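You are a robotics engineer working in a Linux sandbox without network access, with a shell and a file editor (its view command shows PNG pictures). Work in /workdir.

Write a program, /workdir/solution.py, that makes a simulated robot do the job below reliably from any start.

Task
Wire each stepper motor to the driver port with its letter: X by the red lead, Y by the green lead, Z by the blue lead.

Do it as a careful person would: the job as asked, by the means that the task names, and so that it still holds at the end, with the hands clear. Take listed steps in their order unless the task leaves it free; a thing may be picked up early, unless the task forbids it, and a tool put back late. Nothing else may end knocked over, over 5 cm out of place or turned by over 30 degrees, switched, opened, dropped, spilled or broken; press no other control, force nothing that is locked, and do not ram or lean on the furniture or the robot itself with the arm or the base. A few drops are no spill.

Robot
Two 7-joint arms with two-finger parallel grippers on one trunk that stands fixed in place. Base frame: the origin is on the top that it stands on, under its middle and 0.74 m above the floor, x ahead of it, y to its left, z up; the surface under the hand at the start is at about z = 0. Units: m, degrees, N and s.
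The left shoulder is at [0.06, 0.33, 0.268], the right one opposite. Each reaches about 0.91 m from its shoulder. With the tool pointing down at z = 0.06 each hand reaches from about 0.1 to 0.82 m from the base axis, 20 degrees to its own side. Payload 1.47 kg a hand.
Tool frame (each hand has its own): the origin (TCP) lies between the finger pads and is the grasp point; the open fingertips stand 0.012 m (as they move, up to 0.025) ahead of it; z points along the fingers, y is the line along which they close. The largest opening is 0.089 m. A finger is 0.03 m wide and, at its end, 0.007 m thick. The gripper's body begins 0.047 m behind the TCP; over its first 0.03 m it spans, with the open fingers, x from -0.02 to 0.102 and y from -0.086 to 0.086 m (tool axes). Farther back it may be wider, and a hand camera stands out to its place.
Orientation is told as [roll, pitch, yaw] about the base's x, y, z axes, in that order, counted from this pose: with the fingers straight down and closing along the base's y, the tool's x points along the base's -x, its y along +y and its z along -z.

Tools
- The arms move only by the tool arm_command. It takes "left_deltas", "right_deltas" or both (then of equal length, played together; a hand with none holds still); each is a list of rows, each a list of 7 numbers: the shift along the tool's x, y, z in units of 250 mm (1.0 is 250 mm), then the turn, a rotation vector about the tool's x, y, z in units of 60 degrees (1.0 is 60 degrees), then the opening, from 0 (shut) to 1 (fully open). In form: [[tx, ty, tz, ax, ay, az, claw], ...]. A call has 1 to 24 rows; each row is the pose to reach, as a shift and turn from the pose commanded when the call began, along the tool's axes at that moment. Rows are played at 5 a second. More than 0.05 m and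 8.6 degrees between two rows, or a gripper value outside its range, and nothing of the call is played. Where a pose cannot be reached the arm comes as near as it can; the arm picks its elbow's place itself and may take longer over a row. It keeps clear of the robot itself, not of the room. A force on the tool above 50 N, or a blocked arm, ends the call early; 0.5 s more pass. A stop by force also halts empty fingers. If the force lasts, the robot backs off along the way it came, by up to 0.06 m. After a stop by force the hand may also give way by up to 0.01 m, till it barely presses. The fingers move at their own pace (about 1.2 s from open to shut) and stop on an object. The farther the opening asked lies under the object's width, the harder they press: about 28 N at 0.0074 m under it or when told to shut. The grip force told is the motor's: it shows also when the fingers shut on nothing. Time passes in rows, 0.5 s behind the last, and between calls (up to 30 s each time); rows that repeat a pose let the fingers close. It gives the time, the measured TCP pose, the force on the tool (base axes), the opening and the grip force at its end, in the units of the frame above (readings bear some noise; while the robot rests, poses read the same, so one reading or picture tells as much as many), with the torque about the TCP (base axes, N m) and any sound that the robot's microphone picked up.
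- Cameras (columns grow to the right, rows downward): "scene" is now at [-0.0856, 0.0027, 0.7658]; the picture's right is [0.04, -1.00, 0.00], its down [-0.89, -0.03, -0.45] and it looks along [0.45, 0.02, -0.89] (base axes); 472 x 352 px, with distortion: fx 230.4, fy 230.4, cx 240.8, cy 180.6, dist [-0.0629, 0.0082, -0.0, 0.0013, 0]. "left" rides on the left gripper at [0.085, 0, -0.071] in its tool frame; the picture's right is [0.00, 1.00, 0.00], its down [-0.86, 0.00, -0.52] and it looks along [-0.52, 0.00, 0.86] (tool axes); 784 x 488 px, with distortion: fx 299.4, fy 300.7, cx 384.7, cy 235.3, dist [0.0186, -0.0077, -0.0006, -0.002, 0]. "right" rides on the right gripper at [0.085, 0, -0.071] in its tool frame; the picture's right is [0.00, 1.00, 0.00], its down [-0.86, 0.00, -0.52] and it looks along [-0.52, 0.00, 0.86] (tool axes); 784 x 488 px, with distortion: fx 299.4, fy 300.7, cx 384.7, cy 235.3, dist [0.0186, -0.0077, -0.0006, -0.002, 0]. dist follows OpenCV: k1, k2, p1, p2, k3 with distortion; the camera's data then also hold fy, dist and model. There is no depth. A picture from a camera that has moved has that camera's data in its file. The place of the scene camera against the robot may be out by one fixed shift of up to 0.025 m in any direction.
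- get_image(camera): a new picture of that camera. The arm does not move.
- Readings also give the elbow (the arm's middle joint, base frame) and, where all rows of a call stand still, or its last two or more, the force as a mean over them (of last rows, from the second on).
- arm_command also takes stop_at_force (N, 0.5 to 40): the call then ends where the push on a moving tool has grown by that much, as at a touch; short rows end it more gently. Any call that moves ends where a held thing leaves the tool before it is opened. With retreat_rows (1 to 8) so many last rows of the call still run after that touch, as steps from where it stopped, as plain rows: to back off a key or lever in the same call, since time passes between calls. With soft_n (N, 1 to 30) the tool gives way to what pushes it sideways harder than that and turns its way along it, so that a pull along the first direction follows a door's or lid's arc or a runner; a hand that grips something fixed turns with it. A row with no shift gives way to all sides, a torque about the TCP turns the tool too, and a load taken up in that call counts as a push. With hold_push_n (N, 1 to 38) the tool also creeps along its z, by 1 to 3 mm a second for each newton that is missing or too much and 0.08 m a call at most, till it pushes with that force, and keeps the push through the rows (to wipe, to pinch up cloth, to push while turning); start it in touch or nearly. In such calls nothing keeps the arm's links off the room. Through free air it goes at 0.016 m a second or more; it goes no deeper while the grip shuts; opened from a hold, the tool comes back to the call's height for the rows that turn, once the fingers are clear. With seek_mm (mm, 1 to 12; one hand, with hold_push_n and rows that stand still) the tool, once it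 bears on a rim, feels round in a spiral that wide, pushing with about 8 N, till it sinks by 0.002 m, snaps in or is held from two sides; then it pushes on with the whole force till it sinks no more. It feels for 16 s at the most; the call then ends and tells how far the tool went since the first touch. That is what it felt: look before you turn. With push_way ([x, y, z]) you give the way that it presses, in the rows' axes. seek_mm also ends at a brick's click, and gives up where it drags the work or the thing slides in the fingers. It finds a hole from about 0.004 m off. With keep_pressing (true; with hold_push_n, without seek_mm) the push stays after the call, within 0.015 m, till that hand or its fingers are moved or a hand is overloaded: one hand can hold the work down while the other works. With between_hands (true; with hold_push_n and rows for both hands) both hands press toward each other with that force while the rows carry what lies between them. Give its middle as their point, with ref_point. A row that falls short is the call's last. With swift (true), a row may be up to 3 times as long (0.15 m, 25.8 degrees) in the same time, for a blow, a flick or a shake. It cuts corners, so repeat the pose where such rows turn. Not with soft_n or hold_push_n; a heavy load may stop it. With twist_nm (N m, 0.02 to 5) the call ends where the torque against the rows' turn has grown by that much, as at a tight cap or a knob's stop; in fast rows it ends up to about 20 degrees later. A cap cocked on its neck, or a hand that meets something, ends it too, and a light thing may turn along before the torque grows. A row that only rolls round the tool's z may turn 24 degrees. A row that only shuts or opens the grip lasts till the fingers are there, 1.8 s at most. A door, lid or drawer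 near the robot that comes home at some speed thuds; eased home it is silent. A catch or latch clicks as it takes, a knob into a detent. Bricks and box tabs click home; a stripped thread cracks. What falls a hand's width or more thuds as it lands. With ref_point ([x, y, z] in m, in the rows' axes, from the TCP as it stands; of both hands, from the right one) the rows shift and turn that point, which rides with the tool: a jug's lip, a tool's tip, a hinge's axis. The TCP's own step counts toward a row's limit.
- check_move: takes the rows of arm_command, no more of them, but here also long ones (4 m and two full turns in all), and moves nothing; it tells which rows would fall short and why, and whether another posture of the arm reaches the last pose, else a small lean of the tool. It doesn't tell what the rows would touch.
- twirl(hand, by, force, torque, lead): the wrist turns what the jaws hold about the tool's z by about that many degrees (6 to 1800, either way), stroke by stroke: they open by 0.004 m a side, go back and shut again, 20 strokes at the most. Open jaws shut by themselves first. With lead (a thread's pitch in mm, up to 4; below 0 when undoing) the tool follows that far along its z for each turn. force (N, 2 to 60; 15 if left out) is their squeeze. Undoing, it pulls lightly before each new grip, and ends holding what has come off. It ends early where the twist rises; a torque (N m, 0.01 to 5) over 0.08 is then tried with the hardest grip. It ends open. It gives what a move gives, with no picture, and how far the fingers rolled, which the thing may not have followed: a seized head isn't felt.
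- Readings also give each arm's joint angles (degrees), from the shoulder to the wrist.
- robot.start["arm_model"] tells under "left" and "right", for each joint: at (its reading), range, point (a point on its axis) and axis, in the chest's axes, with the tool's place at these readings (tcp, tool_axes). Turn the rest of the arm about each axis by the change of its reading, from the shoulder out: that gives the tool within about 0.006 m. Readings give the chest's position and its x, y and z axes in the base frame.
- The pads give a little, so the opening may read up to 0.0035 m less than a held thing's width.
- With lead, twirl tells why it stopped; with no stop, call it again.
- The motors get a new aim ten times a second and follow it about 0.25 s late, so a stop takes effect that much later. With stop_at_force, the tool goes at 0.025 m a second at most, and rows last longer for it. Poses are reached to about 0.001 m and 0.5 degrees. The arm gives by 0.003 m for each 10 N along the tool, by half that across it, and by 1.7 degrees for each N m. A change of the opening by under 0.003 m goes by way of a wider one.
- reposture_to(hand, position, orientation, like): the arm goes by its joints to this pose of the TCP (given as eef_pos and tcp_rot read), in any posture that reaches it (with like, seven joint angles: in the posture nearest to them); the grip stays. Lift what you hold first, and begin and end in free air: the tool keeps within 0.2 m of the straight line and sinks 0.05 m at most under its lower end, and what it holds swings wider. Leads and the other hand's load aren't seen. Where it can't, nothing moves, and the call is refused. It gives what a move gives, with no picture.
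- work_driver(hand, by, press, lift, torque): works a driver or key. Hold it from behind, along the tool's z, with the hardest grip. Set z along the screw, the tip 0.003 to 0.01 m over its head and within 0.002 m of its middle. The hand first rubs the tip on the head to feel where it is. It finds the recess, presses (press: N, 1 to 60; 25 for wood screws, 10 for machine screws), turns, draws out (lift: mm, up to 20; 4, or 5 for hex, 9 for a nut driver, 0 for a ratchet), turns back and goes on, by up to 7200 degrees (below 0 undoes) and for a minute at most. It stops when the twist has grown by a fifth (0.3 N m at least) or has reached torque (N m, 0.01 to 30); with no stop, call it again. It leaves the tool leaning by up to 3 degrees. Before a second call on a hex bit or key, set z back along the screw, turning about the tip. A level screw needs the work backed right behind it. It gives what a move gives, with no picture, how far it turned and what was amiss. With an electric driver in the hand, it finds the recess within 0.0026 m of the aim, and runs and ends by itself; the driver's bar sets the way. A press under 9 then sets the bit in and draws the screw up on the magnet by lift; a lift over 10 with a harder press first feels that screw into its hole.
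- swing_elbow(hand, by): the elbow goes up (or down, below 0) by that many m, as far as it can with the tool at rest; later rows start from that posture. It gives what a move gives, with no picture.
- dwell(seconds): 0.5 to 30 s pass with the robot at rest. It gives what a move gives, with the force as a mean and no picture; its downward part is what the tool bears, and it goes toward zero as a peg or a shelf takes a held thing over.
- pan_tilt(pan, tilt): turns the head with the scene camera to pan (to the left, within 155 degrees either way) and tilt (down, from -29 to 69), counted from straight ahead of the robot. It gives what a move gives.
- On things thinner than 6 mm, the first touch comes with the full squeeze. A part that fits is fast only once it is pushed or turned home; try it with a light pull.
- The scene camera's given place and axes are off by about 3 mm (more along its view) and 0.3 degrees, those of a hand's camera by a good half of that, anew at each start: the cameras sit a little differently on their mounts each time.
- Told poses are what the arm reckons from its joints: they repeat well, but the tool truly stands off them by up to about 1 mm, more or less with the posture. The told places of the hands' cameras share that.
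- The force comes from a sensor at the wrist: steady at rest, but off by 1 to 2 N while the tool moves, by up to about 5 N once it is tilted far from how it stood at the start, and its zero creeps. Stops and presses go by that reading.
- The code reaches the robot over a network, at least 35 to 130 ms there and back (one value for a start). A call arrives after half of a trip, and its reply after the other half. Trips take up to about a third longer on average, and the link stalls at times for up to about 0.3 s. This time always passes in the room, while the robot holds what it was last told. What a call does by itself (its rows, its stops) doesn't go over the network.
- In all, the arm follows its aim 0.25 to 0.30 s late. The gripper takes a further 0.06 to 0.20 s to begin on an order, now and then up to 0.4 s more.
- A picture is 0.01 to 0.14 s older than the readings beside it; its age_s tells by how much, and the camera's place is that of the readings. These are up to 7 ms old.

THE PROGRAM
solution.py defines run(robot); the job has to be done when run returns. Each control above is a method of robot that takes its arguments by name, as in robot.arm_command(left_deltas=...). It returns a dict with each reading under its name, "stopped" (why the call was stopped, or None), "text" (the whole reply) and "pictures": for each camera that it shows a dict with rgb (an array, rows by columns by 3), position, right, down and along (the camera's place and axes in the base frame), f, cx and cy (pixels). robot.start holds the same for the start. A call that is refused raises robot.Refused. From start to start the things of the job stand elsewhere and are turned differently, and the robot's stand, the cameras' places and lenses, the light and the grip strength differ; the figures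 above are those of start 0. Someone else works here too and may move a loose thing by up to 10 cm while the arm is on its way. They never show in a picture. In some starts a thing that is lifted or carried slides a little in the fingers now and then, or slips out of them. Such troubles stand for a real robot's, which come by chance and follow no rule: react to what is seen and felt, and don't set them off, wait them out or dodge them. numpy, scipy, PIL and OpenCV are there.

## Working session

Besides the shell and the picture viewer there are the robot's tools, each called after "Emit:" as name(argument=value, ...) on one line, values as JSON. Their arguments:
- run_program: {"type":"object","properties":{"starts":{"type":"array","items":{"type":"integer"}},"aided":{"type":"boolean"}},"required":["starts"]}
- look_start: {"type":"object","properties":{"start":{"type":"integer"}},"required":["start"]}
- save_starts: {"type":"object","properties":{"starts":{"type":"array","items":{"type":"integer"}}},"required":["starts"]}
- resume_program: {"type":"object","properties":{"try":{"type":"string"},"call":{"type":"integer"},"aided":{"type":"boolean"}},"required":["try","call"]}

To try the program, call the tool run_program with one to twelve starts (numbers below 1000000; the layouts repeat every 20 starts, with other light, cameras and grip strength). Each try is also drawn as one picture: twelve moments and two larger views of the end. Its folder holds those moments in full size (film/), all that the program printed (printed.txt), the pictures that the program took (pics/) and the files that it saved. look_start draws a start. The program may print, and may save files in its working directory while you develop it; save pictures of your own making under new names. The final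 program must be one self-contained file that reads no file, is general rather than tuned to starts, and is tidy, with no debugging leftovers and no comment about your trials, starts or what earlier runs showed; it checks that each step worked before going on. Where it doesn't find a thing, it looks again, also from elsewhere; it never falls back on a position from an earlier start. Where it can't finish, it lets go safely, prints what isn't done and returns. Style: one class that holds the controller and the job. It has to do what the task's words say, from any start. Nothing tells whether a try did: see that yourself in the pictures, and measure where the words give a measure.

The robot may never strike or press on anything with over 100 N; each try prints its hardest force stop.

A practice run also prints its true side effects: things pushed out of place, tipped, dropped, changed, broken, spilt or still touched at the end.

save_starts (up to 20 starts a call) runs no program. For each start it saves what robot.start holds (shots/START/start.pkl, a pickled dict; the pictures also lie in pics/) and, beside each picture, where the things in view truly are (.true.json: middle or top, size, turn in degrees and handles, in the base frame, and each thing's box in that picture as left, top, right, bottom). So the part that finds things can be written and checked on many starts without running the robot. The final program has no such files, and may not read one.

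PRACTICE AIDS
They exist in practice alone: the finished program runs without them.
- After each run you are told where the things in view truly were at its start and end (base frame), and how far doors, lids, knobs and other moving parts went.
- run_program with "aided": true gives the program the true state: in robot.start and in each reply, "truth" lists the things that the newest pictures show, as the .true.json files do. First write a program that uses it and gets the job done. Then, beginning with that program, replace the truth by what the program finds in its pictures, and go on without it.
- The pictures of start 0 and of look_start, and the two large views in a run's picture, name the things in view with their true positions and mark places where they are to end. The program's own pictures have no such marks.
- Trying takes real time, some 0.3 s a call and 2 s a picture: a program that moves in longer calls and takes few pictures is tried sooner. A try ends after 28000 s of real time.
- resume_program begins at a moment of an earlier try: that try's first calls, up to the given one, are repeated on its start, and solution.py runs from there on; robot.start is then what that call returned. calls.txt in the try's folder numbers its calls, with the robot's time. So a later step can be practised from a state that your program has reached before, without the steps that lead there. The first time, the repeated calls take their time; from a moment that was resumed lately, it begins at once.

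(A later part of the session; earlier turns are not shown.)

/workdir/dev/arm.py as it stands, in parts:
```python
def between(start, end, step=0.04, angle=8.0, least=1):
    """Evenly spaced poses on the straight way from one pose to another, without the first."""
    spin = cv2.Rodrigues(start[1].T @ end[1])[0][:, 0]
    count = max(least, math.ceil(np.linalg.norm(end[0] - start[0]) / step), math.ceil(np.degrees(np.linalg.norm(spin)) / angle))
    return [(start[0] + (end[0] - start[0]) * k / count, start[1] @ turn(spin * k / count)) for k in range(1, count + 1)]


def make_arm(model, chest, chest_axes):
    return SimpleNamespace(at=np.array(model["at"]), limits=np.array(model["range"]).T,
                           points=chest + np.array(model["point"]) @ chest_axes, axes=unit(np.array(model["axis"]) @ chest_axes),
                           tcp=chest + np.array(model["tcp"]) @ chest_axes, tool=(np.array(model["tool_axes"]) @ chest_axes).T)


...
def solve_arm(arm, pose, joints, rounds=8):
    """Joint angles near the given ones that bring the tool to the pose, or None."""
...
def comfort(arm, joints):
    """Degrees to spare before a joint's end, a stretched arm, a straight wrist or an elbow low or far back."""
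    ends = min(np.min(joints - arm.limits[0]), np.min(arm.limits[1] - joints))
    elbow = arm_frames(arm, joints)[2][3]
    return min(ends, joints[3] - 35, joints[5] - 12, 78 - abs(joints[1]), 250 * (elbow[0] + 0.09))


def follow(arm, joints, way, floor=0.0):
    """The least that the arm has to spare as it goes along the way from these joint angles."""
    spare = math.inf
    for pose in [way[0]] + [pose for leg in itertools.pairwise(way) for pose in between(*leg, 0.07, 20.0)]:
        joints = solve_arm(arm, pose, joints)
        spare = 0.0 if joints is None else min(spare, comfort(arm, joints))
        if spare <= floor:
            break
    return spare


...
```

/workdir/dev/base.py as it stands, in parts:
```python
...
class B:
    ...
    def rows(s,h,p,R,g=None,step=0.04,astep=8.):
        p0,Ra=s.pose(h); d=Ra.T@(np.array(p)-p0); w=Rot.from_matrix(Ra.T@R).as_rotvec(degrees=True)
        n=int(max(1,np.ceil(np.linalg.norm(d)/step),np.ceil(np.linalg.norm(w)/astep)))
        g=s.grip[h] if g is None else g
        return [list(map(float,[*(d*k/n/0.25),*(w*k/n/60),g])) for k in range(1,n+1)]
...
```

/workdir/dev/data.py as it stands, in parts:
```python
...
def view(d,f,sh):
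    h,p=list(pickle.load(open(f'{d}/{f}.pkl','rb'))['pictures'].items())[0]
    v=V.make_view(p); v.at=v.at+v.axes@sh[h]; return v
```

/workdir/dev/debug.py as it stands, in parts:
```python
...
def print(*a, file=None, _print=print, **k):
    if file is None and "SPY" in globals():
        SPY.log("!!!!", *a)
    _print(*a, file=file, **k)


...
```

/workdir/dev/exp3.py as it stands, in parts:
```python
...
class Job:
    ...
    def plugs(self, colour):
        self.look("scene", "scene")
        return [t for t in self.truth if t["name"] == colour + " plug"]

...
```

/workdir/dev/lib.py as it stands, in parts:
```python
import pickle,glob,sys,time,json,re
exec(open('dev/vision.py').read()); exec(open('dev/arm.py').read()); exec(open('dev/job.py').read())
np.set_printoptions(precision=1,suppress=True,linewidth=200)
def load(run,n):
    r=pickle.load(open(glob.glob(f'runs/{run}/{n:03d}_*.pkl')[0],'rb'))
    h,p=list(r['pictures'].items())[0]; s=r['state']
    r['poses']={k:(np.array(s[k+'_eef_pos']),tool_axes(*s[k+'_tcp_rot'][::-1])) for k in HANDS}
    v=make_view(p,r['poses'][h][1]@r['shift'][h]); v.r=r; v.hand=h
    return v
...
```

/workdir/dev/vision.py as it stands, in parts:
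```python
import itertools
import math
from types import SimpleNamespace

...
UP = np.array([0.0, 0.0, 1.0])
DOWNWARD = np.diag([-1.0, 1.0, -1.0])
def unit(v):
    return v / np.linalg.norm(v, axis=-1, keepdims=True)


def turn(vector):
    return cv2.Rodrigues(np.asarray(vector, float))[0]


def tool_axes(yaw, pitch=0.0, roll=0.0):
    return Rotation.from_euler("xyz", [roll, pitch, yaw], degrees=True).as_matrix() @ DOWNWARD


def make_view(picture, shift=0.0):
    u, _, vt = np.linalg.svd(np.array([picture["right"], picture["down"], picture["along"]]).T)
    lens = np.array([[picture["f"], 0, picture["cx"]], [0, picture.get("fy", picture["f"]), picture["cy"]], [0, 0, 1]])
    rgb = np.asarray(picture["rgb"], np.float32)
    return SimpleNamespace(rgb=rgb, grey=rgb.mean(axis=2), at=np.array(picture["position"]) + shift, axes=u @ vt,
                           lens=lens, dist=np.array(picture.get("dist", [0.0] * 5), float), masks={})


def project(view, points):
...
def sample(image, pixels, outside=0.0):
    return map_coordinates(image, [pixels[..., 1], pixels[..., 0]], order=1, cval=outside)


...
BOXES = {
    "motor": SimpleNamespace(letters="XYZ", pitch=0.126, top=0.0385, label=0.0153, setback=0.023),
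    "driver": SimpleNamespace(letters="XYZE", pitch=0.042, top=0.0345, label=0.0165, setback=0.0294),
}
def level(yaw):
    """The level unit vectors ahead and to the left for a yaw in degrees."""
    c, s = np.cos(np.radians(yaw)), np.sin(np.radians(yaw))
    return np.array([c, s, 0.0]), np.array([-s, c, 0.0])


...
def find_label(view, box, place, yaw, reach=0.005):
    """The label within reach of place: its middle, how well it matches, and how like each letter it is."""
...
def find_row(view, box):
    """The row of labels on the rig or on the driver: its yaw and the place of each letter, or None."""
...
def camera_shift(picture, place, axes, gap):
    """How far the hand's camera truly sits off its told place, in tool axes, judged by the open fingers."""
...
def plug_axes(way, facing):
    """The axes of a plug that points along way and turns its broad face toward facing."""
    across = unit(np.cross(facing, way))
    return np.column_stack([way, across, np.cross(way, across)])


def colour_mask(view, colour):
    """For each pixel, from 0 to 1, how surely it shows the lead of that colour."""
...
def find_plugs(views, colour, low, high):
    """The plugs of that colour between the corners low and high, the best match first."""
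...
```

View /workdir/view/a.png

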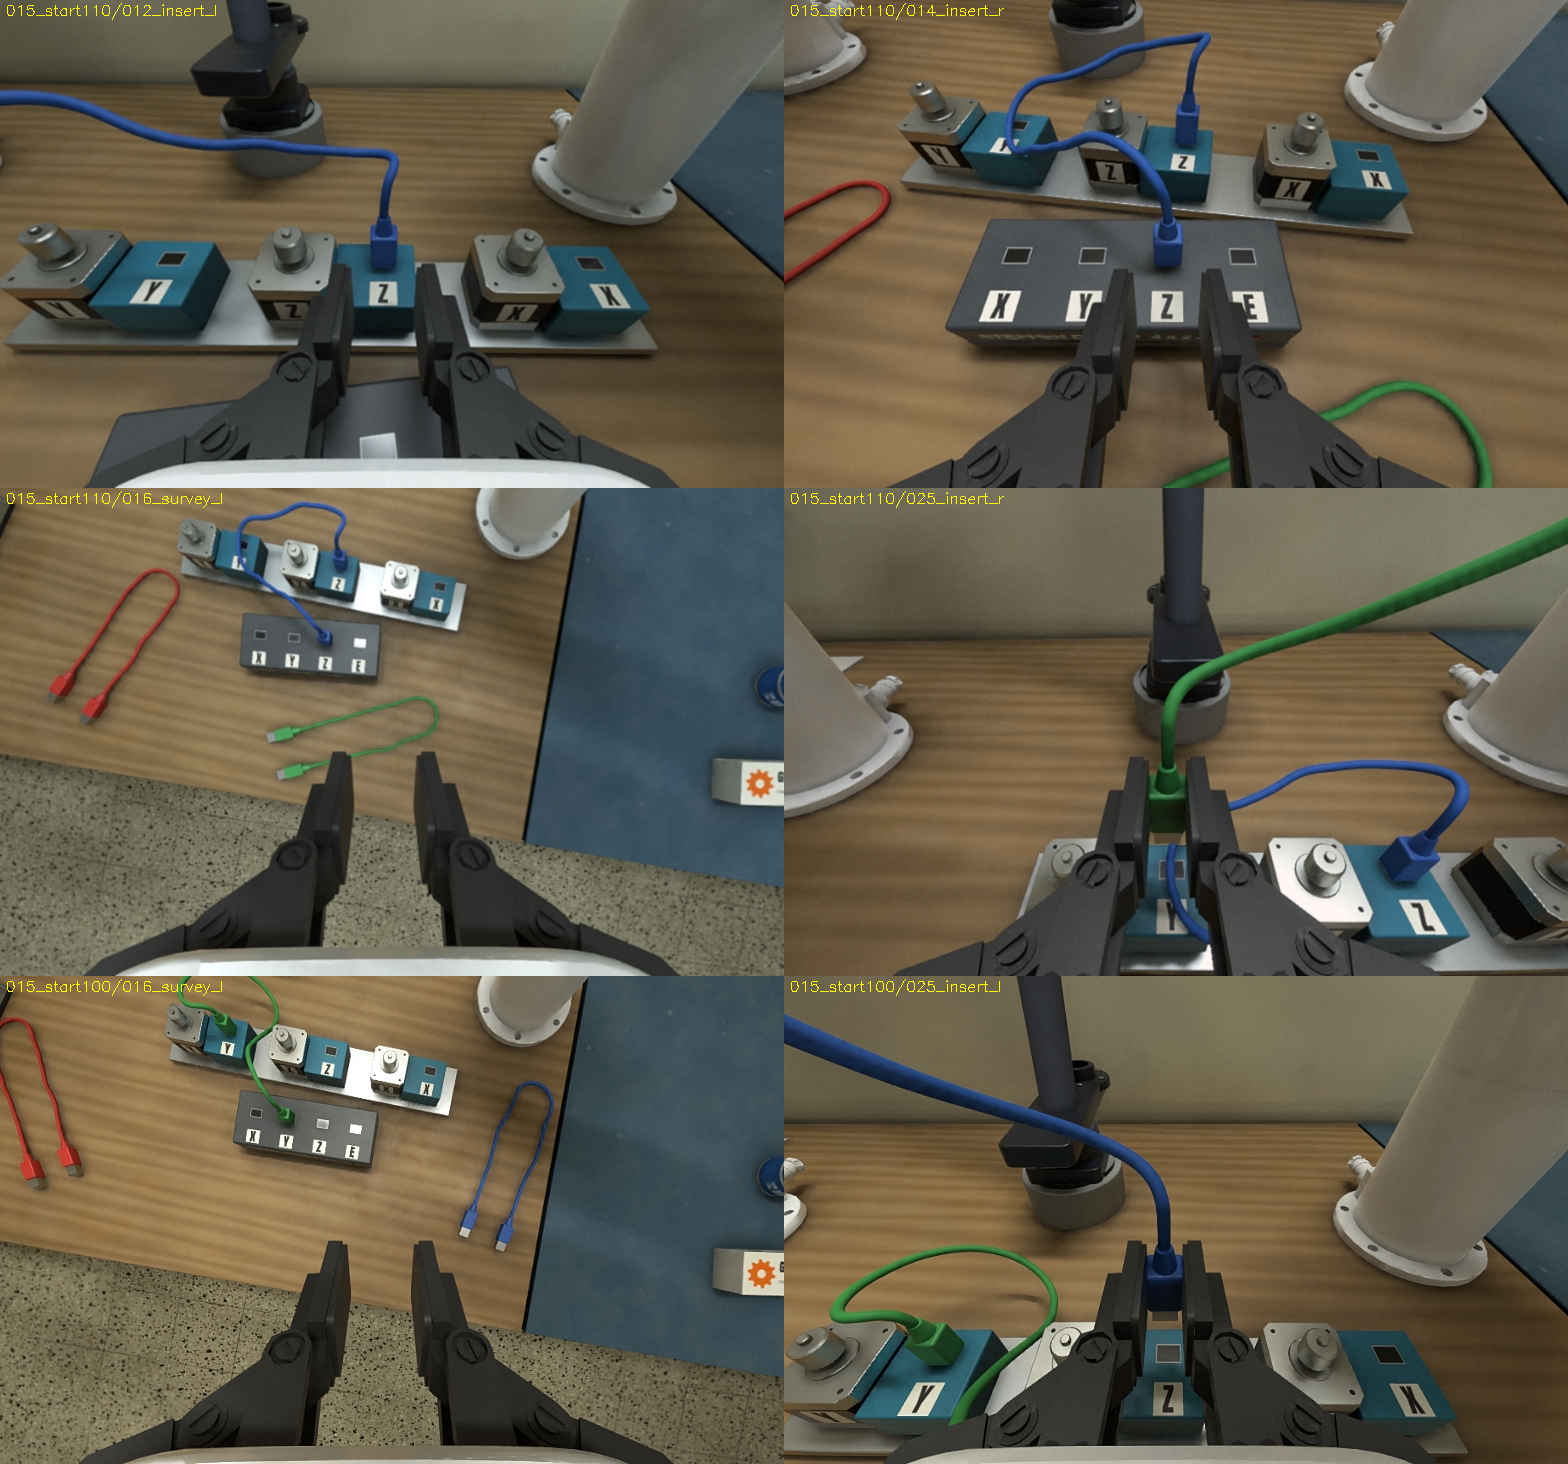

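```bash
cd /workdir; cp dev/job.py dev/job_v1.py; cp dev/arm.py dev/arm_v1.py
python3 - <<'EOF'
s=open('dev/arm.py').read()
i=s.index('def follow')
s=s[:i]+'''def follow(arm, joints, way):
    """The least that the arm has to spare as it goes along the way from these joint angles."""
    spare = math.inf
    for pose in [way[0]] + [pose for leg in itertools.pairwise(way) for pose in between(*leg, 0.07, 20.0)]:
        joints = solve_arm(arm, pose, joints)
        if joints is None or (spare := min(spare, comfort(arm, joints))) <= 0:
            return 0.0
    return spare


def postures(arm, way):
    """The joint angles from which the arm can follow the way, each with what it has to spare, the best first."""
    offset = way[0][0] - arm.points[0]
    bearing = np.degrees(np.arctan2(offset[1], offset[0])) * arm.axes[0, 2]
    found = []
    for swivel, wrist in itertools.product((0, 25, 50, 75, 100, -30), (-120, 0, 120)):
        joints = solve_arm(arm, way[0], np.array([bearing - swivel, 35, swivel, 110, 0, 80, wrist], float), 40)
        if joints is not None and all(np.abs(joints - known).max() > 10 for _, known in found):
            found.append((follow(arm, joints, way), joints))
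    return sorted((posture for posture in found if posture[0] > 0), key=lambda posture: -posture[0])


def most_spare(arm, way):
    return max((spare for spare, _ in postures(arm, way)), default=0.0)
'''
open('dev/arm.py','w').write(s)
EOF
cat > dev/job.py <<'EOF'


HANDS = {"right": -1, "left": 1}
LEADS = {"X": "red", "Y": "green", "Z": "blue"}
DESK = (np.array([0.05, -0.45, -0.005]), np.array([0.58, 0.52, 0.09]))
AJAR, LOOSE = 0.36, 0.29
PATIENCE = 6
# The hands' working poses: x, y of the left hand, y of the right hand, z, yaw toward the hand's own side, pitch.
STATIONS = {"lookout": (0.41, 0.20, -0.10, 0.31, 10, 31), "aside": (0.38, 0.52, -0.45, 0.38, 50, 10),
            "watch": (0.47, 0.07, -0.07, 0.23, 50, 65), "catch": (0.393, -0.025, 0.025, 0.173, 50, 65),
            "wide": (0.40, 0.24, -0.20, 0.40, 65, 45), "pair": (0.40, 0.14, -0.06, 0.19, 45, 70)}


def other(hand):
    return "left" if hand == "right" else "right"


def placed(x, y, z, yaw, pitch):
    return np.array([x, y, z]), tool_axes(yaw, pitch)


def station(hand, name):
    x, left, right, z, yaw, pitch = STATIONS[name]
    return placed(x, left if hand == "left" else right, z, HANDS[hand] * yaw, pitch)


def shifted(pose, by):
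    return pose[0] + by, pose[1]


def backed(pose, by, across=0.0, under=0.0):
    return shifted(pose, pose[1] @ [-under, across, -by])


def compose(pose, local):
    return pose[0] + pose[1] @ local[0], pose[1] @ local[1]


def inverse(pose):
    return -pose[1].T @ pose[0], pose[1].T


def grip_for(lean, depth):
    """A plug's pose in the tool frame when the fingers lean to its tip and their corner is depth past its axis."""
    c, s = np.cos(np.radians(lean)), np.sin(np.radians(lean))
    axes = plug_axes(np.array([-c, 0, s]), np.array([-s, 0, -c]))
    return np.array([-0.015, 0.0, 0.0252]) + axes @ [0.003, 0, depth], axes


DESK_GRIP, AIR_GRIP = grip_for(10, 0.0007), grip_for(25, 0.003)
AIR_VIEWS = (0.08, 0.065), (0.08, -0.065), (0.05,)


def catch_spot(hand):
    return compose(station(hand, "catch"), AIR_GRIP)[0]


def hanging(hand, yaw):
    """A pose from which the lead's lower plug hangs where the other hand can catch it."""
    return placed(*(catch_spot(other(hand)) + 0.08 * level(HANDS[hand] * yaw)[0] + 0.385 * UP), HANDS[hand] * yaw, 27)


def lattice(low, high, step=0.012):
    return np.array(list(itertools.product(*(np.linspace(a, b, 2 + int((b - a) / step)) for a, b in zip(low, high)))))


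HAND_POINTS = np.vstack([lattice((-0.015, -0.021, 0.0), (0.015, 0.021, 0.0252)),
                         lattice((-0.015, -0.04, -0.02), (0.015, 0.04, 0.0)),
                         lattice((-0.022, -0.06, -0.07), (0.022, 0.06, -0.035)),
                         lattice((-0.035, -0.05, -0.14), (0.035, 0.05, -0.08)),
                         lattice((-0.055, -0.015, -0.115), (-0.04, 0.015, -0.079)),
                         lattice((0.075, -0.015, -0.095), (0.105, 0.015, -0.06))])


class Wiring:
    """Takes each lead by both plugs, one in each hand, and seats them in the ports with its letter."""

    def __init__(self, robot):
        self.robot, self.state = robot, robot.start
        chest = np.array(self.state["chest position"]), np.array(self.state["chest axes"])
        self.arms = {hand: make_arm(self.state["arm_model"][hand], *chest) for hand in HANDS}
        self.camera_shifts = {hand: camera_shift(self.state["pictures"][hand], *self.pose(hand), self.gap(hand))[0]
                              for hand in HANDS}
        self.openings = dict.fromkeys(HANDS, 1.0)
        self.grips = {}
        self.rows = {}
        self.seated = set()
        self.letter = None
        self.setbacks = 0
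        self.misses = Counter()

    # Controller

    def pose(self, hand):
        roll, pitch, yaw = self.state[hand + "_tcp_rot"]
        return np.array(self.state[hand + "_eef_pos"]), tool_axes(yaw, pitch, roll)

    def gap(self, hand):
        return self.state[hand + "_finger_gap"]

    def joints(self, hand):
        return np.array(self.state[hand + "_joint angles"])

    def deltas(self, ways):
        def row(hand, pose):
            shift, spin = compose(inverse(self.pose(hand)), pose)
            return [*(shift / 0.25).tolist(), *(Rotation.from_matrix(spin).as_rotvec(degrees=True) / 60).tolist(),
                    self.openings[hand]]

        return {hand + "_deltas": [row(hand, pose) for pose in way] for hand, way in ways.items()}

    def in_reach(self, ways):
        return "every row is in reach" in self.robot.check_move(**self.deltas(ways))["text"]

    def command(self, ways, **options):
        self.state = self.robot.arm_command(**self.deltas(ways), **options)
        self.check_grips()

    def check_grips(self):
        lost = [hand for hand in self.grips if self.gap(hand) < 0.003]
        for hand in lost:
            del self.grips[hand]
        if lost:
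            raise RuntimeError("a plug slipped out of the fingers")

    def move(self, targets, step=0.035, **options):
        """Moves the hands together, each straight to its pose; False if a touch ended the move."""
        count = max(len(between(self.pose(hand), pose, step)) for hand, pose in targets.items())
        ways = {hand: between(self.pose(hand), pose, step, least=count) for hand, pose in targets.items()}
        if not self.in_reach({hand: way[::-1][::1 + count // 24][::-1] for hand, way in ways.items()}):
            raise RuntimeError("a pose is out of reach")
        for first in range(0, count, 24):
            self.command({hand: way[first:first + 24] for hand, way in ways.items()}, **options)
            if self.state["stopped"] and options:
                return False
            if self.state["stopped"]:
                raise RuntimeError("a move was stopped")
        return True

    def spare(self, hand, way):
        return follow(self.arms[hand], self.joints(hand), [self.pose(hand)] + way)

    def travel(self, hand, way):
        """Brings the hand to the way's first pose, in a posture that can follow the rest."""
        direct = self.spare(hand, way) if self.in_reach({hand: way}) else -10.0
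        angles = Rotation.from_matrix(way[0][1] @ DOWNWARD).as_euler("xyz", degrees=True)
        for spare, joints in postures(self.arms[hand], way) if direct < 12 else ():
            if spare > direct + 5:
                with contextlib.suppress(self.robot.Refused):
                    self.state = self.robot.reposture_to(hand=hand, position=way[0][0].tolist(),
                                                         orientation=angles.tolist(), like=joints.tolist())
                    return self.check_grips()
        self.move({hand: way[0]})

    def withdraw(self, hand):
        """Draws a hand that is down among the things back along its fingers."""
        if self.pose(hand)[0][2] < 0.14:
            self.move({hand: shifted(backed(self.pose(hand), 0.1), 0.04 * UP)}, 0.02)

    def set_fingers(self, hand, opening):
        self.openings[hand] = opening
        self.command({hand: [self.pose(hand)] * 2})

    def look(self, hand):
        picture = self.robot.get_image(camera=hand)["pictures"][hand]
        return make_view(picture, self.pose(hand)[1] @ self.camera_shifts[hand])

    def look_round(self, hand, pose, *offsets):
        """Views from beside and behind a pose of the tool."""
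        views = []
        for offset in offsets:
            self.move({hand: backed(pose, *offset)}, 0.03)
            views.append(self.look(hand))
        return views

    # Finding things

    def note_rows(self, views):
        """Notes where the rows of ports are; True if both were seen."""
        found = {kind: [row for view in views if (row := find_row(view, box))] for kind, box in BOXES.items()}
        self.rows.update({kind: max(rows, key=lambda row: row.score) for kind, rows in found.items() if rows})
        return all(found.values())

    def survey(self):
        """Looks down on the work with both hands."""
        for hand in HANDS:
            self.travel(hand, [station(hand, "lookout")])
        views = [self.look(hand) for hand in HANDS]
        if not self.note_rows(views):
            raise RuntimeError("the labels are not in sight")
        return views

    def seat(self, letter, kind):
        """The pose of a plug that is home in that port."""
        row = self.rows[kind]
        ahead = level(row.yaw)[0]
        return row.labels[letter] - BOXES[kind].setback * ahead + 0.002 * UP, plug_axes(-UP, ahead)

    def clearance(self, pose, seated):
        """How far a hand at that pose stays from the rig, the driver and the seated plugs."""
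        blocks = [(self.rows["driver"], (-0.0215, 0.0), (0.034, 0.088, 0.034)),
                  (self.rows["motor"], (-0.0143, -0.027), (0.032, 0.19, 0.039))]
        blocks = [(row.middle, row.yaw, offset, half) for row, offset, half in blocks]
        blocks += [(label, self.rows["motor"].yaw, (-0.0143, -0.052), (0.021, 0.021, 0.072))
                   for label in self.rows["motor"].labels.values()]
        blocks += [(self.seat(*port)[0], self.rows[port[1]].yaw, (0.0, 0.0), (0.007, 0.008, 0.072)) for port in seated]
        points = pose[0] + HAND_POINTS @ pose[1].T
        distances = []
        for middle, yaw, offset, half in blocks:
            local = np.column_stack([(points - middle) @ np.transpose(level(yaw)) - offset, points[:, 2]])
            distances.append(np.min(np.max(np.abs(local) - half, axis=1)))
        return min(distances)

    def nearest_plug(self, views, place, reach):
        """The lead's plug that is nearest to place, from all views or else from any two of them."""
        for some in [views, *itertools.combinations(views[::-1], 2)]:
            if plugs := find_plugs(some, LEADS[self.letter], place - reach, place + reach):
                return min(plugs, key=lambda plug: np.linalg.norm(plug.place - place))
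        raise RuntimeError(f"the {LEADS[self.letter]} plug is not where it was expected")

    # Taking a lead

    @staticmethod
    def lying(plug, view):
        """The pose of a plug at rest, set flat on the desk if that is about where it was seen."""
        way, middle = plug.axes[:, 0], plug.place - 0.0115 * plug.axes[:, 0]
        if abs(middle[2] - 0.0065) < 0.004 and abs(way[2]) < 0.15:
            way = unit(way * [1, 1, 0])
            middle = view.at + (middle - view.at) * (view.at[2] - 0.0065) / (view.at[2] - middle[2])
        return middle + 0.0115 * way, plug_axes(way, UP)

    @staticmethod
    def desk_grasp(plug):
        way = unit(plug[1][:, 0] * [1, 1, 0])
        return compose((plug[0] + 0.0115 * (way - plug[1][:, 0]), plug_axes(way, UP)), inverse(DESK_GRIP))

    def close_on(self, hand, plug):
        """Shuts the fingers and notes how the plug sits between them."""
        self.set_fingers(hand, 0.0)
        if self.gap(hand) < 0.009:
            self.open_and_back_off(hand, AJAR)
            raise RuntimeError("the fingers missed the plug")
        place, axes = compose(inverse(self.pose(hand)), plug)
        way = unit(axes[:, 0] * [1, 0, 1])
        middle = (place - 0.0115 * axes[:, 0]) * [1, 0, 1]
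        self.grips[hand] = middle + 0.0115 * way, plug_axes(way, np.cross(way, [0, 1, 0]))

    def open_and_back_off(self, hand, opening):
        self.grips.pop(hand, None)
        self.set_fingers(hand, opening)
        self.move({hand: backed(self.pose(hand), 0.05)}, 0.015)

    def fit_to_insert(self, hand):
        """Whether the hand holds its plug across the wide side and with the metal tip free."""
        return 0.014 < self.gap(hand) < 0.0165 and self.grips[hand][1][0, 0] < -0.7

    @staticmethod
    def ways_up(hand):
        """The two ways round by which the wrist can turn to the hanging pose."""
        return [[hanging(hand, yaw), hanging(hand, 130)] for yaw in (80, 190)]

    def pick(self, views):
        """Picks one plug of the loose lead off the desk and lifts it."""
        options = []
        for plug, hand in itertools.product(find_plugs(views, LEADS[self.letter], *DESK)[:2], HANDS):
            grasp = self.desk_grasp(self.lying(plug, views[0]))
            way = [shifted(grasp, 0.28 * UP), grasp, shifted(grasp, 0.32 * UP)]
            room = self.clearance(grasp, self.seated)
            for onward in self.ways_up(hand) + [[]] if room > 0.002 else ():
                if (spare := most_spare(self.arms[hand], way + onward)) > 0:
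                    score = min(spare, 25) / (1 if onward else 6) + 600 * min(room, 0.025)
                    options.append((score, hand, plug, way + onward))
        if not options:
            raise RuntimeError(f"no {LEADS[self.letter]} plug lies free")
        _, hand, plug, way = max(options, key=lambda option: option[0])
        self.travel(other(hand), [station(other(hand), "aside")])
        self.openings[hand] = AJAR
        self.travel(hand, way)
        grasp = way[1]
        inward = np.sign(grasp[1][:, 1] @ ([0.45, 0.07, 0.0] - grasp[0]))
        views = self.look_round(hand, grasp, (0.12, 0.09 * inward, 0.05), (0.12, -0.04 * inward, 0.05), (0.05,))
        plug = self.lying(self.nearest_plug(views, plug.place - 0.0115 * plug.axes[:, 0], 0.025), views[-1])
        grasp = self.desk_grasp(plug)
        self.move({hand: shifted(grasp, 0.016 * UP)}, 0.015)
        self.move({hand: grasp}, 0.004, stop_at_force=6)
        self.close_on(hand, plug)
        self.move({hand: way[2]}, 0.025)

    def hang(self, hand):
        """Lifts the held plug till the rest of the lead hangs free."""
        way = max(self.ways_up(hand), key=lambda way: self.spare(hand, way))
        if self.pose(hand)[0][2] < 0.25:
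            self.move({hand: shifted(self.pose(hand), 0.12 * UP)}, 0.025)
        if self.pose(hand)[0][2] < 0.45:
            self.travel(hand, way)
        self.move({hand: way[1]}, 0.025)

    def air_grasp(self, hand, plug):
        """The pose in which to take a hanging plug, kept near the hand's easy pose, and how far it would stray."""
        ideal, easy = compose(plug, inverse(AIR_GRIP))[1], station(hand, "catch")[1]
        stray = np.degrees(np.arccos(np.clip(ideal[:, 2] @ easy[:, 2], -1, 1)))
        back = turn(unit(np.cross(ideal[:, 2], easy[:, 2]) + 1e-9) * np.radians(max(stray - 32, 0)))
        middle = plug[0] - 0.0115 * plug[1][:, 0]
        return compose((middle + back @ (plug[0] - middle), back @ plug[1]), inverse(AIR_GRIP)), stray

    def present(self, hand, plug):
        """Turns and shifts the holding hand till the hanging plug shows this hand a broad face."""
        holder, options = other(hand), []
        spot = catch_spot(hand)
        spot[2] = np.clip(plug[0][2], spot[2] - 0.03, spot[2] + 0.01)
        for spin, sign in itertools.product(range(-100, 101, 10), (1, -1)):
            change = turn(np.radians(spin) * UP)
            motion = spot - change @ plug[0], change
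            hold, offered = compose(motion, self.pose(holder)), compose(motion, (plug[0], plug[1] * [1, sign, sign]))
            grasp, stray = self.air_grasp(hand, offered)
            if stray < 70:
                way = [backed(grasp, *offset) for offset in AIR_VIEWS] + [grasp]
                spare = min(self.spare(holder, [hold]), self.spare(hand, way))
                options.append((3 * min(spare, 15) - stray - abs(spin) / 10, hold, offered))
        if not options:
            raise RuntimeError("the plug hangs too far askew")
        _, hold, offered = max(options, key=lambda option: option[0])
        self.move({holder: hold}, 0.015)
        return offered

    def catch(self, hand):
        """Lets the lead hang from the other hand and takes its lower plug."""
        holder, watch = other(hand), station(hand, "watch")
        self.openings[hand] = AJAR
        if self.pose(holder)[0][2] < 0.45:
            self.travel(hand, [station(hand, "aside")])
        self.hang(holder)
        self.travel(hand, [shifted(watch, [0.0, 0.1 * HANDS[hand], 0.05]), watch, station(hand, "catch"), station(hand, "pair")])
        views = self.look_round(hand, watch, (0.0, 0.06), (0.0, -0.06))
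        seen = self.nearest_plug(views, catch_spot(hand), np.array([0.15, 0.15, 0.1]))
        plug = seen.place, seen.axes
        for _ in range(2):
            self.move({hand: watch}, 0.025)
            plug = self.present(hand, plug)
            self.state = self.robot.dwell(seconds=2)
            views = self.look_round(hand, self.air_grasp(hand, plug)[0], *AIR_VIEWS)
            seen = self.nearest_plug(views, plug[0] - 0.0115 * plug[1][:, 0], 0.03)
            facing = max(np.vstack([seen.axes.T[1:], -seen.axes.T[1:]]), key=lambda face: face @ plug[1][:, 2])
            plug = seen.place, plug_axes(seen.axes[:, 0], facing)
            grasp = self.air_grasp(hand, plug)[0]
            self.move({hand: backed(grasp, 0.03)}, 0.02)
            self.move({hand: grasp}, 0.01)
            self.close_on(hand, plug)
            if self.fit_to_insert(hand):
                self.move({holder: shifted(hanging(holder, 90), -0.03 * UP), hand: station(hand, "catch")}, 0.02)
                self.move({holder: station(holder, "wide"), hand: station(hand, "pair")}, 0.025)
                self.move({holder: station(holder, "pair")}, 0.025)
                return
            self.open_and_back_off(hand, AJAR)
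            plug = plug[0], plug_axes(plug[1][:, 0], plug[1][:, 1])
        raise RuntimeError("the hanging plug would not sit in the fingers")

    def let_hang(self, hand):
        """Lets go of this hand's plug once it hangs from the other hand."""
        self.move({h: station(h, "pair") for h in HANDS}, 0.025)
        self.move({other(hand): station(other(hand), "wide")}, 0.025)
        self.move({hand: shifted(station(hand, "catch"), 0.04 * UP), other(hand): hanging(other(hand), 80)}, 0.025)
        self.open_and_back_off(hand, 0.6)
        self.move({hand: station(hand, "watch")})

    # Plugging in

    def waiting(self, hand, y, yaw):
        return placed(self.rows["driver"].middle[0] + 0.055, y, 0.15, yaw * HANDS[hand], 65)

    def way_in(self, hand, kind, grip):
        """The tool's poses before the driver, above the port and with the plug home."""
        home = compose(self.seat(self.letter, kind), inverse(grip))
        anchor = self.seat(self.letter, "motor")[0][1]
        y = np.clip(home[0][1] + 0.02 * HANDS[hand], anchor - 0.16, anchor + 0.16)
        return [self.waiting(hand, y, 25), shifted(home, 0.055 * UP), home]

    def first_hand(self):
        """The hand that is to seat its plug in the motor's port, before the other seats its own in the driver."""
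        def merit(hand):
            first = self.way_in(hand, "motor", self.grips[hand])
            second = self.way_in(other(hand), "driver", self.grips[other(hand)])
            room = min(self.clearance(first[-1], self.seated), self.clearance(second[-1], self.seated))
            spare = min(self.spare(hand, first), self.spare(other(hand), second))
            onward = (first[-1][0] - second[-1][0])[1] * HANDS[hand] > -0.03
            return min(spare, 15) + 10 * onward + 5000 * min(room, 0.003)

        return max(HANDS, key=merit)

    def approach(self, hand, kind, grip):
        """Brings the hand before the driver with the other one beside it, and looks with both."""
        before = self.way_in(hand, kind, grip)[0]
        self.move({hand: before, other(hand): self.waiting(other(hand), before[0][1] - 0.19 * HANDS[hand], 40)}, 0.025)
        views = {h: self.look(h) for h in HANDS}
        self.note_rows(views.values())
        return views

    def sight_label(self, view, kind):
        row = self.rows[kind]
        label = find_label(view, BOXES[kind], row.labels[self.letter], row.yaw, 0.008)
        if label.score < 0.55 or max(label.letters, key=label.letters.get) != self.letter:
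            raise RuntimeError(f"the {kind}'s {self.letter} label is not where it was")
        row.labels[self.letter] = label.place

    def push_home(self, hand, home, side):
        """Lowers the plug, from the side if a cord may lie in the way, and presses it in; True once it snaps."""
        if not self.move({hand: shifted(home, side + 0.022 * UP)}, 0.005, stop_at_force=8):
            return False
        if np.any(side):
            self.move({hand: shifted(home, side + 0.0145 * UP)}, 0.002, stop_at_force=5)
            self.move({hand: shifted(home, 0.0145 * UP)}, 0.002, stop_at_force=8)
        self.move({hand: shifted(home, -0.002 * UP)}, 0.002, stop_at_force=5)
        for feel in ({}, {"seek_mm": 4}):
            if self.state.get("heard") != "snap" and self.pose(hand)[0][2] < home[0][2] + 0.015:
                self.command({hand: [self.pose(hand)] * 8}, hold_push_n=16, push_way=(-UP @ home[1]).tolist(), **feel)
        return self.state.get("heard") == "snap"

    def insert(self, hand, kind):
        """Seats the hand's plug in the port with its letter and lets go."""
        port = self.letter, kind
        self.approach(hand, kind, self.grips[hand])
        before, above, home = self.way_in(hand, kind, self.grips[hand])
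        self.move({hand: above}, 0.02)
        self.sight_label(self.look(hand), kind)
        home = self.way_in(hand, kind, self.grips[hand])[-1]
        side = np.dot([(0, 0), (0.014, 0.014), (0.014, -0.01)][self.misses[port] % 3], level(self.rows[kind].yaw))
        if not self.push_home(hand, home, side):
            self.misses[port] += 1
            self.move({hand: shifted(self.pose(hand), 0.04 * UP)}, 0.01)
            raise RuntimeError("the plug did not snap home")
        self.seated.add(port)
        self.open_and_back_off(hand, LOOSE)
        self.look(hand)
        self.move({hand: shifted(before, 0.03 * UP)}, 0.025)

    def unplug(self, kind):
        """Takes the lead's seated plug out again, to get at its other one."""
        free = [hand for hand in HANDS if hand not in self.grips]
        hand = max(free, key=lambda hand: most_spare(self.arms[hand], self.way_in(hand, kind, AIR_GRIP)))
        for each in free:
            self.openings[each] = LOOSE
            self.travel(each, [station(each, "pair")])
        self.approach(hand, kind, AIR_GRIP)
        self.move({hand: backed(self.way_in(hand, kind, AIR_GRIP)[-1], 0.045)}, 0.02)
        self.sight_label(self.look(hand), kind)
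        before, above, home = self.way_in(hand, kind, AIR_GRIP)
        self.move({hand: home}, 0.005, stop_at_force=6)
        self.close_on(hand, self.seat(self.letter, kind))
        self.move({hand: shifted(home, 0.02 * UP)}, 0.002)
        self.seated.remove((self.letter, kind))
        self.move({hand: above}, 0.01)
        self.move({hand: before}, 0.02)

    # The job

    def next_lead(self, letters, views):
        """The lead that lies over the driver if there is one, else the one with the shortest span."""
        row = self.rows["driver"]
        ahead, left = level(row.yaw)
        top = row.middle + lattice((-0.05, -0.08, 0.003), (0.005, 0.08, 0.02), 0.004) @ np.array([ahead, left, UP])

        def urgency(letter):
            seen = np.min([sample(colour_mask(view, LEADS[letter]), project(view, top)) for view in views], axis=0)
            span = np.linalg.norm(self.seat(letter, "motor")[0] - self.seat(letter, "driver")[0])
            return float(np.sum(seen > 0.5) > 8) - span

        return max(letters, key=urgency)

    def step(self):
        """Does the next thing that the state of the work calls for; False once nothing is left."""
        done = [kind for kind in BOXES if (self.letter, kind) in self.seated]
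        fit = [hand for hand in self.grips if self.fit_to_insert(hand)]
        if len(done) == 1 and fit:
            self.insert(*fit, *(set(BOXES) - set(done)))
        elif len(done) == 1:
            self.unplug(*done)
        elif len(fit) == 2:
            self.insert(self.first_hand(), "motor")
        elif len(self.grips) == 2:
            self.let_hang(next(hand for hand in HANDS if hand not in fit))
        elif self.grips:
            self.catch(other(*self.grips))
        else:
            views = self.survey()
            letters = [letter for letter in LEADS if any((letter, kind) not in self.seated for kind in BOXES)]
            if not letters:
                return False
            self.letter = self.next_lead(letters, views)
            self.pick(views)
        return True

    def run(self):
        while self.setbacks < PATIENCE:
            try:
                for hand in HANDS:
                    self.withdraw(hand)
                if not self.step():
                    return
            except (RuntimeError, self.robot.Refused) as setback:
                self.setbacks += 1
                print(f"Setback: {setback}.")


def run(robot):
    Wiring(robot).run()
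EOF
sed -i 's/^import itertools/import contextlib\nimport itertools/; s/^from types import SimpleNamespace/from collections import Counter\nfrom types import SimpleNamespace/' dev/vision.py
cat > dev/t11.py <<'EOF'
exec(open('dev/lib.py').read())
from types import SimpleNamespace as N
np.set_printoptions(precision=0)
W=Wiring(N(start=pickle.load(open('shots/0/start.pkl','rb'))))
for h,s in HANDS.items():
    A=W.arms[h]
    print(h,'spot',catch_spot(h)*1000)
    for names in (['lookout'],['aside'],['watch','catch','pair'],['pair','wide']):
        print(h,names,postures(A,[station(h,n) for n in names])[:2])
    way=[hanging(h,130),hanging(h,90),station(h,'wide'),station(h,'pair')]
    print('down',postures(A,way)[:3])
    q=postures(A,way)[0][1]
    print('holder',[(y,round(follow(A,q,[hanging(h,130),hanging(h,(130+y)/2),hanging(h,y)]))) for y in range(30,241,15)])
    q=postures(A,[station(h,n) for n in ['watch','catch','pair']])[0][1]
    out=[]
    for yaw in range(0,111,15):
        g=station(h,'catch')[0],tool_axes(yaw*s,65)
        out.append((yaw,round(follow(A,q,[station(h,'watch')]+[backed(g,*o) for o in AIR_VIEWS]+[g,station(h,'pair')]))))
    print('taker',out)
t0=time.time()
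for st in range(20):
    T=json.load(open(f'shots/{st}/pics/000_scene.true.json'))['things']; out=[]
    for col in ('red','green','blue'):
        for t in [t for t in T if t['name']==col+' plug']:
            hd=(t['yaw']+270)%360-180; g=(np.array(t['centre'])-.017*level(hd)[0]+UP*.021,tool_axes(hd,-10)); o=''
            for h in HANDS:
                way=[shifted(g,.28*UP),g,shifted(g,.32*UP)]
                o+=f' {h[0]}'+'/'.join(f'{most_spare(W.arms[h],way+on):2.0f}' for on in W.ways_up(h)+[[]])
            out.append(f"{col[0]}{hd:4.0f}{o}")
    print(st,' | '.join(out))
print(time.time()-t0)
EOF
python3 dev/t11.py
```

```text
right spot [384.  35. 146.]
right ['lookout'] [(np.float64(48.35681426281797), array([ -40.,   30.,   81.,   93.,   -5.,  101., -125.])), (np.float64(39.31596968446638), array([ -30.,   17.,   63.,   93.,    6.,  102., -136.]))]
right ['aside'] [(np.float64(23.377468066489776), array([-122.,   42.,  128.,  107.,  -24.,  105., -120.])), (np.float64(23.06634503800154), array([  20.,  -23.,  -34.,  109.,   -6.,   98., -141.]))]
right ['watch', 'catch', 'pair'] [(np.float64(43.06480095630809), array([ -28.,   33.,   45.,  100.,   35.,   87., -124.])), (np.float64(38.076627781687506), array([ -16.,   29.,   30.,   99.,   42.,   92., -128.]))]
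right ['pair', 'wide'] [(np.float64(41.183931446682124), array([ -36.,   36.,   55.,  113.,   32.,   82., -128.])), (np.float64(37.97396503084719), array([ -26.,   30.,   42.,  112.,   39.,   86., -134.]))]
down [(np.float64(21.14960895808511), array([ 55., -35., -10., 107.,  -4.,  81.,  -5.])), (np.float64(14.914844494076505), array([ 41., -34.,  -3., 107.,   4.,  81., -11.])), (np.float64(7.268508544397406), array([ 68., -37., -16., 107., -11.,  82.,   1.]))]
holder [(30, 0), (45, 2), (60, 21), (75, 21), (90, 21), (105, 21), (120, 21), (135, 20), (150, 17), (165, 18), (180, 17), (195, 17), (210, 18), (225, 16), (240, 0)]
taker [(0, 0), (15, 0), (30, 17), (45, 31), (60, 39), (75, 35), (90, 14), (105, 0)]
left spot [384. -35. 146.]
left ['lookout'] [(np.float64(38.64556899117568), array([ -63.,   27.,   91.,  100.,   -6.,  105., -136.])), (np.float64(34.284289365695855), array([ -60.,   44.,  100.,   99.,  -17.,  108., -123.]))]
left ['aside'] [(np.float64(25.425376214896268), array([-139.,   26.,  124.,  102.,  -15.,  101., -143.])), (np.float64(24.211635851037784), array([-123.,   39.,  120.,  101.,  -26.,  106., -131.]))]
left ['watch', 'catch', 'pair'] [(np.float64(38.230542077827465), array([ -28.,   33.,   45.,  100.,   35.,   87., -124.])), (np.float64(33.09593015399034), array([ -16.,   28.,   30.,   99.,   42.,   92., -128.]))]
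left ['pair', 'wide'] [(np.float64(40.7297135892795), array([ -46.,   35.,   55.,  114.,   27.,   89., -132.])), (np.float64(37.40139078331444), array([ -36.,   29.,   42.,  114.,   33.,   93., -138.]))]
down [(np.float64(21.153161397695353), array([ 55., -35., -10., 107.,  -4.,  81.,  -5.])), (np.float64(14.918037709790818), array([ 41., -34.,  -3., 107.,   4.,  81., -11.])), (np.float64(6.781156560593991), array([ 18., -35.,   9., 106.,  16.,  83., -21.]))]
holder [(30, 0), (45, 2), (60, 21), (75, 21), (90, 21), (105, 21), (120, 21), (135, 20), (150, 17), (165, 18), (180, 17), (195, 17), (210, 18), (225, 16), (240, 0)]
taker [(0, 0), (15, 0), (30, 17), (45, 31), (60, 39), (75, 35), (90, 13), (105, 0)]
0 r  29 r 1/ 0/ 9 l 0/ 0/ 0 | r  29 r 0/ 0/14 l 0/ 0/ 0 | g -86 r26/26/30 l 0/17/17 | g -83 r23/23/32 l 0/ 7/ 7 | b -11 r 0/ 0/ 0 l 0/ 0/17 | b -11 r 0/ 0/ 0 l 0/ 0/ 9
1 r -14 r10/ 1/21 l13/ 0/13 | r -14 r 9/ 0/14 l 0/ 0/ 0 | g -70 r20/20/32 l 0/11/16 | g -70 r18/18/28 l 1/ 6/ 7 | b -28 r 0/ 0/ 0 l 0/ 0/20 | b -28 r 0/ 0/ 0 l 0/ 0/10
2 r -27 r13/13/13 l17/ 0/33 | r -27 r 5/ 5/ 5 l22/ 0/33 | g -96 r26/30/30 l 0/23/23 | g -96 r29/33/39 l 0/12/12 | b -20 r 0/ 0/ 0 l 0/ 1/19 | b -28 r 0/ 0/ 0 l 0/ 1/12
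3 r -18 r18/ 8/26 l15/ 0/33 | r -18 r14/ 4/20 l16/ 0/32 | g -74 r23/31/40 l 0/21/32 | g -74 r25/27/40 l 0/16/20 | b -28 r 0/ 0/ 0 l 0/ 4/27 | b -28 r 0/ 0/ 0 l 0/ 2/19
4 r -36 r13/10/16 l16/ 0/32 | r -36 r 8/ 8/ 8 l20/ 0/32 | g -70 r23/31/40 l 0/18/29 | g -70 r24/26/37 l 0/13/17 | b  26 r 0/ 0/ 0 l 9/ 9/14 | b  26 r16/ 0/16 l 9/ 2/23
5 r  13 r 8/ 0/ 8 l23/25/35 | r  13 r 9/ 0/ 9 l23/25/25 | g -57 r20/20/35 l 5/15/27 | g -57 r17/17/35 l 8/ 8/21 | b  32 r18/ 0/19 l11/ 5/12 | b  32 r15/ 0/28 l12/ 4/21
6 r  -1 r12/ 0/12 l22/ 0/36 | r  -1 r 7/ 0/ 7 l24/ 0/30 | g-115 r26/34/40 l32/27/34 | g-115 r30/33/41 l26/24/28 | b   2 r 0/ 0/ 0 l 8/ 0/11 | b   2 r18/ 0/18 l10/ 3/16
7 r -12 r11/ 3/29 l20/ 0/32 | r -12 r10/ 0/22 l21/ 0/30 | g -58 r23/23/38 l 0/ 9/22 | g -58 r19/19/37 l 3/ 4/13 | b  23 r 0/ 0/ 0 l 7/ 3/10 | b  23 r 0/ 0/ 0 l 8/ 0/17
8 r  33 r11/ 0/11 l25/27/37 | r  33 r 4/ 0/ 5 l24/31/33 | g-115 r 0/ 0/ 0 l28/28/36 | g-115 r 9/10/10 l24/23/28 | b  -3 r 0/ 0/ 0 l 0/ 0/15 | b  -3 r 0/ 0/ 0 l 8/ 0/11
9 r -12 r 9/ 9/ 9 l23/ 0/31 | r -12 r 1/ 1/ 1 l 7/ 0/ 7 | g-112 r25/35/41 l32/28/33 | g-112 r27/34/42 l26/25/31 | b  23 r 0/ 0/ 0 l 8/ 0/18 | b  23 r 0/ 0/ 0 l 8/ 2/26
10 r -24 r15/ 3/30 l19/ 0/29 | r -24 r10/ 3/22 l17/ 0/17 | g -65 r23/25/25 l 0/17/25 | g -65 r24/32/40 l 0/ 9/15 | b  32 r 0/ 0/ 0 l 8/ 5/ 8 | b  32 r 0/ 0/ 0 l10/ 3/11
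11 r  15 r10/ 3/28 l21/26/36 | r  15 r 9/ 7/23 l17/17/17 | g -87 r23/32/40 l 0/22/34 | g -87 r26/29/39 l 0/18/23 | b  10 r14/ 0/14 l10/10/10 | b  10 r22/ 0/32 l 9/ 1/17
12 r   6 r11/ 0/11 l23/ 0/36 | r   6 r13/ 0/13 l23/ 0/29 | g -87 r24/30/30 l 0/22/26 | g -87 r26/33/41 l 0/14/17 | b -22 r 0/ 0/ 0 l 0/ 1/24 | b -23 r 0/ 0/ 0 l 0/ 4/17
13 r   8 r10/ 0/10 l22/ 0/36 | r   8 r13/ 0/13 l24/ 0/34 | g-101 r26/33/41 l25/23/32 | g-101 r29/31/42 l19/19/23 | b -19 r 0/ 0/ 0 l 0/ 4/22 | b -19 r 0/ 0/ 0 l 1/ 5/15
14 r  37 r 0/ 0/ 7 l 0/ 0/ 0 | r  37 r 0/ 0/13 l 0/ 0/ 0 | g -59 r19/19/36 l 2/ 4/11 | g -59 r16/16/30 l 4/ 9/ 9 | b  21 r 0/ 0/ 0 l 8/ 0/15 | b  21 r 0/ 0/ 0 l 9/ 1/22
15 r -17 r14/ 4/16 l18/ 0/34 | r -17 r12/12/12 l22/ 0/33 | g-105 r25/25/38 l22/22/23 | g-105 r24/24/36 l16/17/22 | b  20 r 0/ 0/ 0 l 8/ 6/ 8 | b  20 r 0/ 0/ 0 l 8/ 0/16
16 r -31 r12/ 4/19 l15/ 0/26 | r -31 r10/ 5/10 l10/ 0/10 | g-125 r28/30/39 l35/30/37 | g-125 r29/29/39 l30/26/35 | b  18 r 0/ 0/ 0 l 6/ 2/ 8 | b  18 r 0/ 0/ 0 l 8/ 6/10
17 r   6 r13/ 0/20 l20/ 0/37 | r   5 r12/ 0/13 l23/ 0/36 | g -56 r23/29/39 l 0/ 7/20 | g -56 r24/24/38 l 0/ 7/16 | b  31 r 0/ 0/ 0 l 7/ 3/18 | b  31 r 6/ 0/ 6 l14/ 4/26
18 r  26 r11/ 2/21 l23/25/38 | r  26 r10/ 7/17 l23/30/30 | g -67 r24/32/40 l 0/11/17 | g -67 r25/29/41 l 0/ 6/10 | b  13 r 0/ 0/ 0 l 9/ 9/ 9 | b  13 r20/ 0/20 l 9/ 0/16
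19 r  19 r10/ 7/24 l22/29/33 | r  19 r 9/ 6/20 l 5/ 5/ 5 | g -73 r23/23/38 l 0/13/16 | g -73 r21/21/31 l 0/ 7/ 8 | b  16 r 0/ 0/ 0 l 5/ 0/16 | b  16 r 0/ 0/ 0 l 7/ 0/19
55.41297245025635
```

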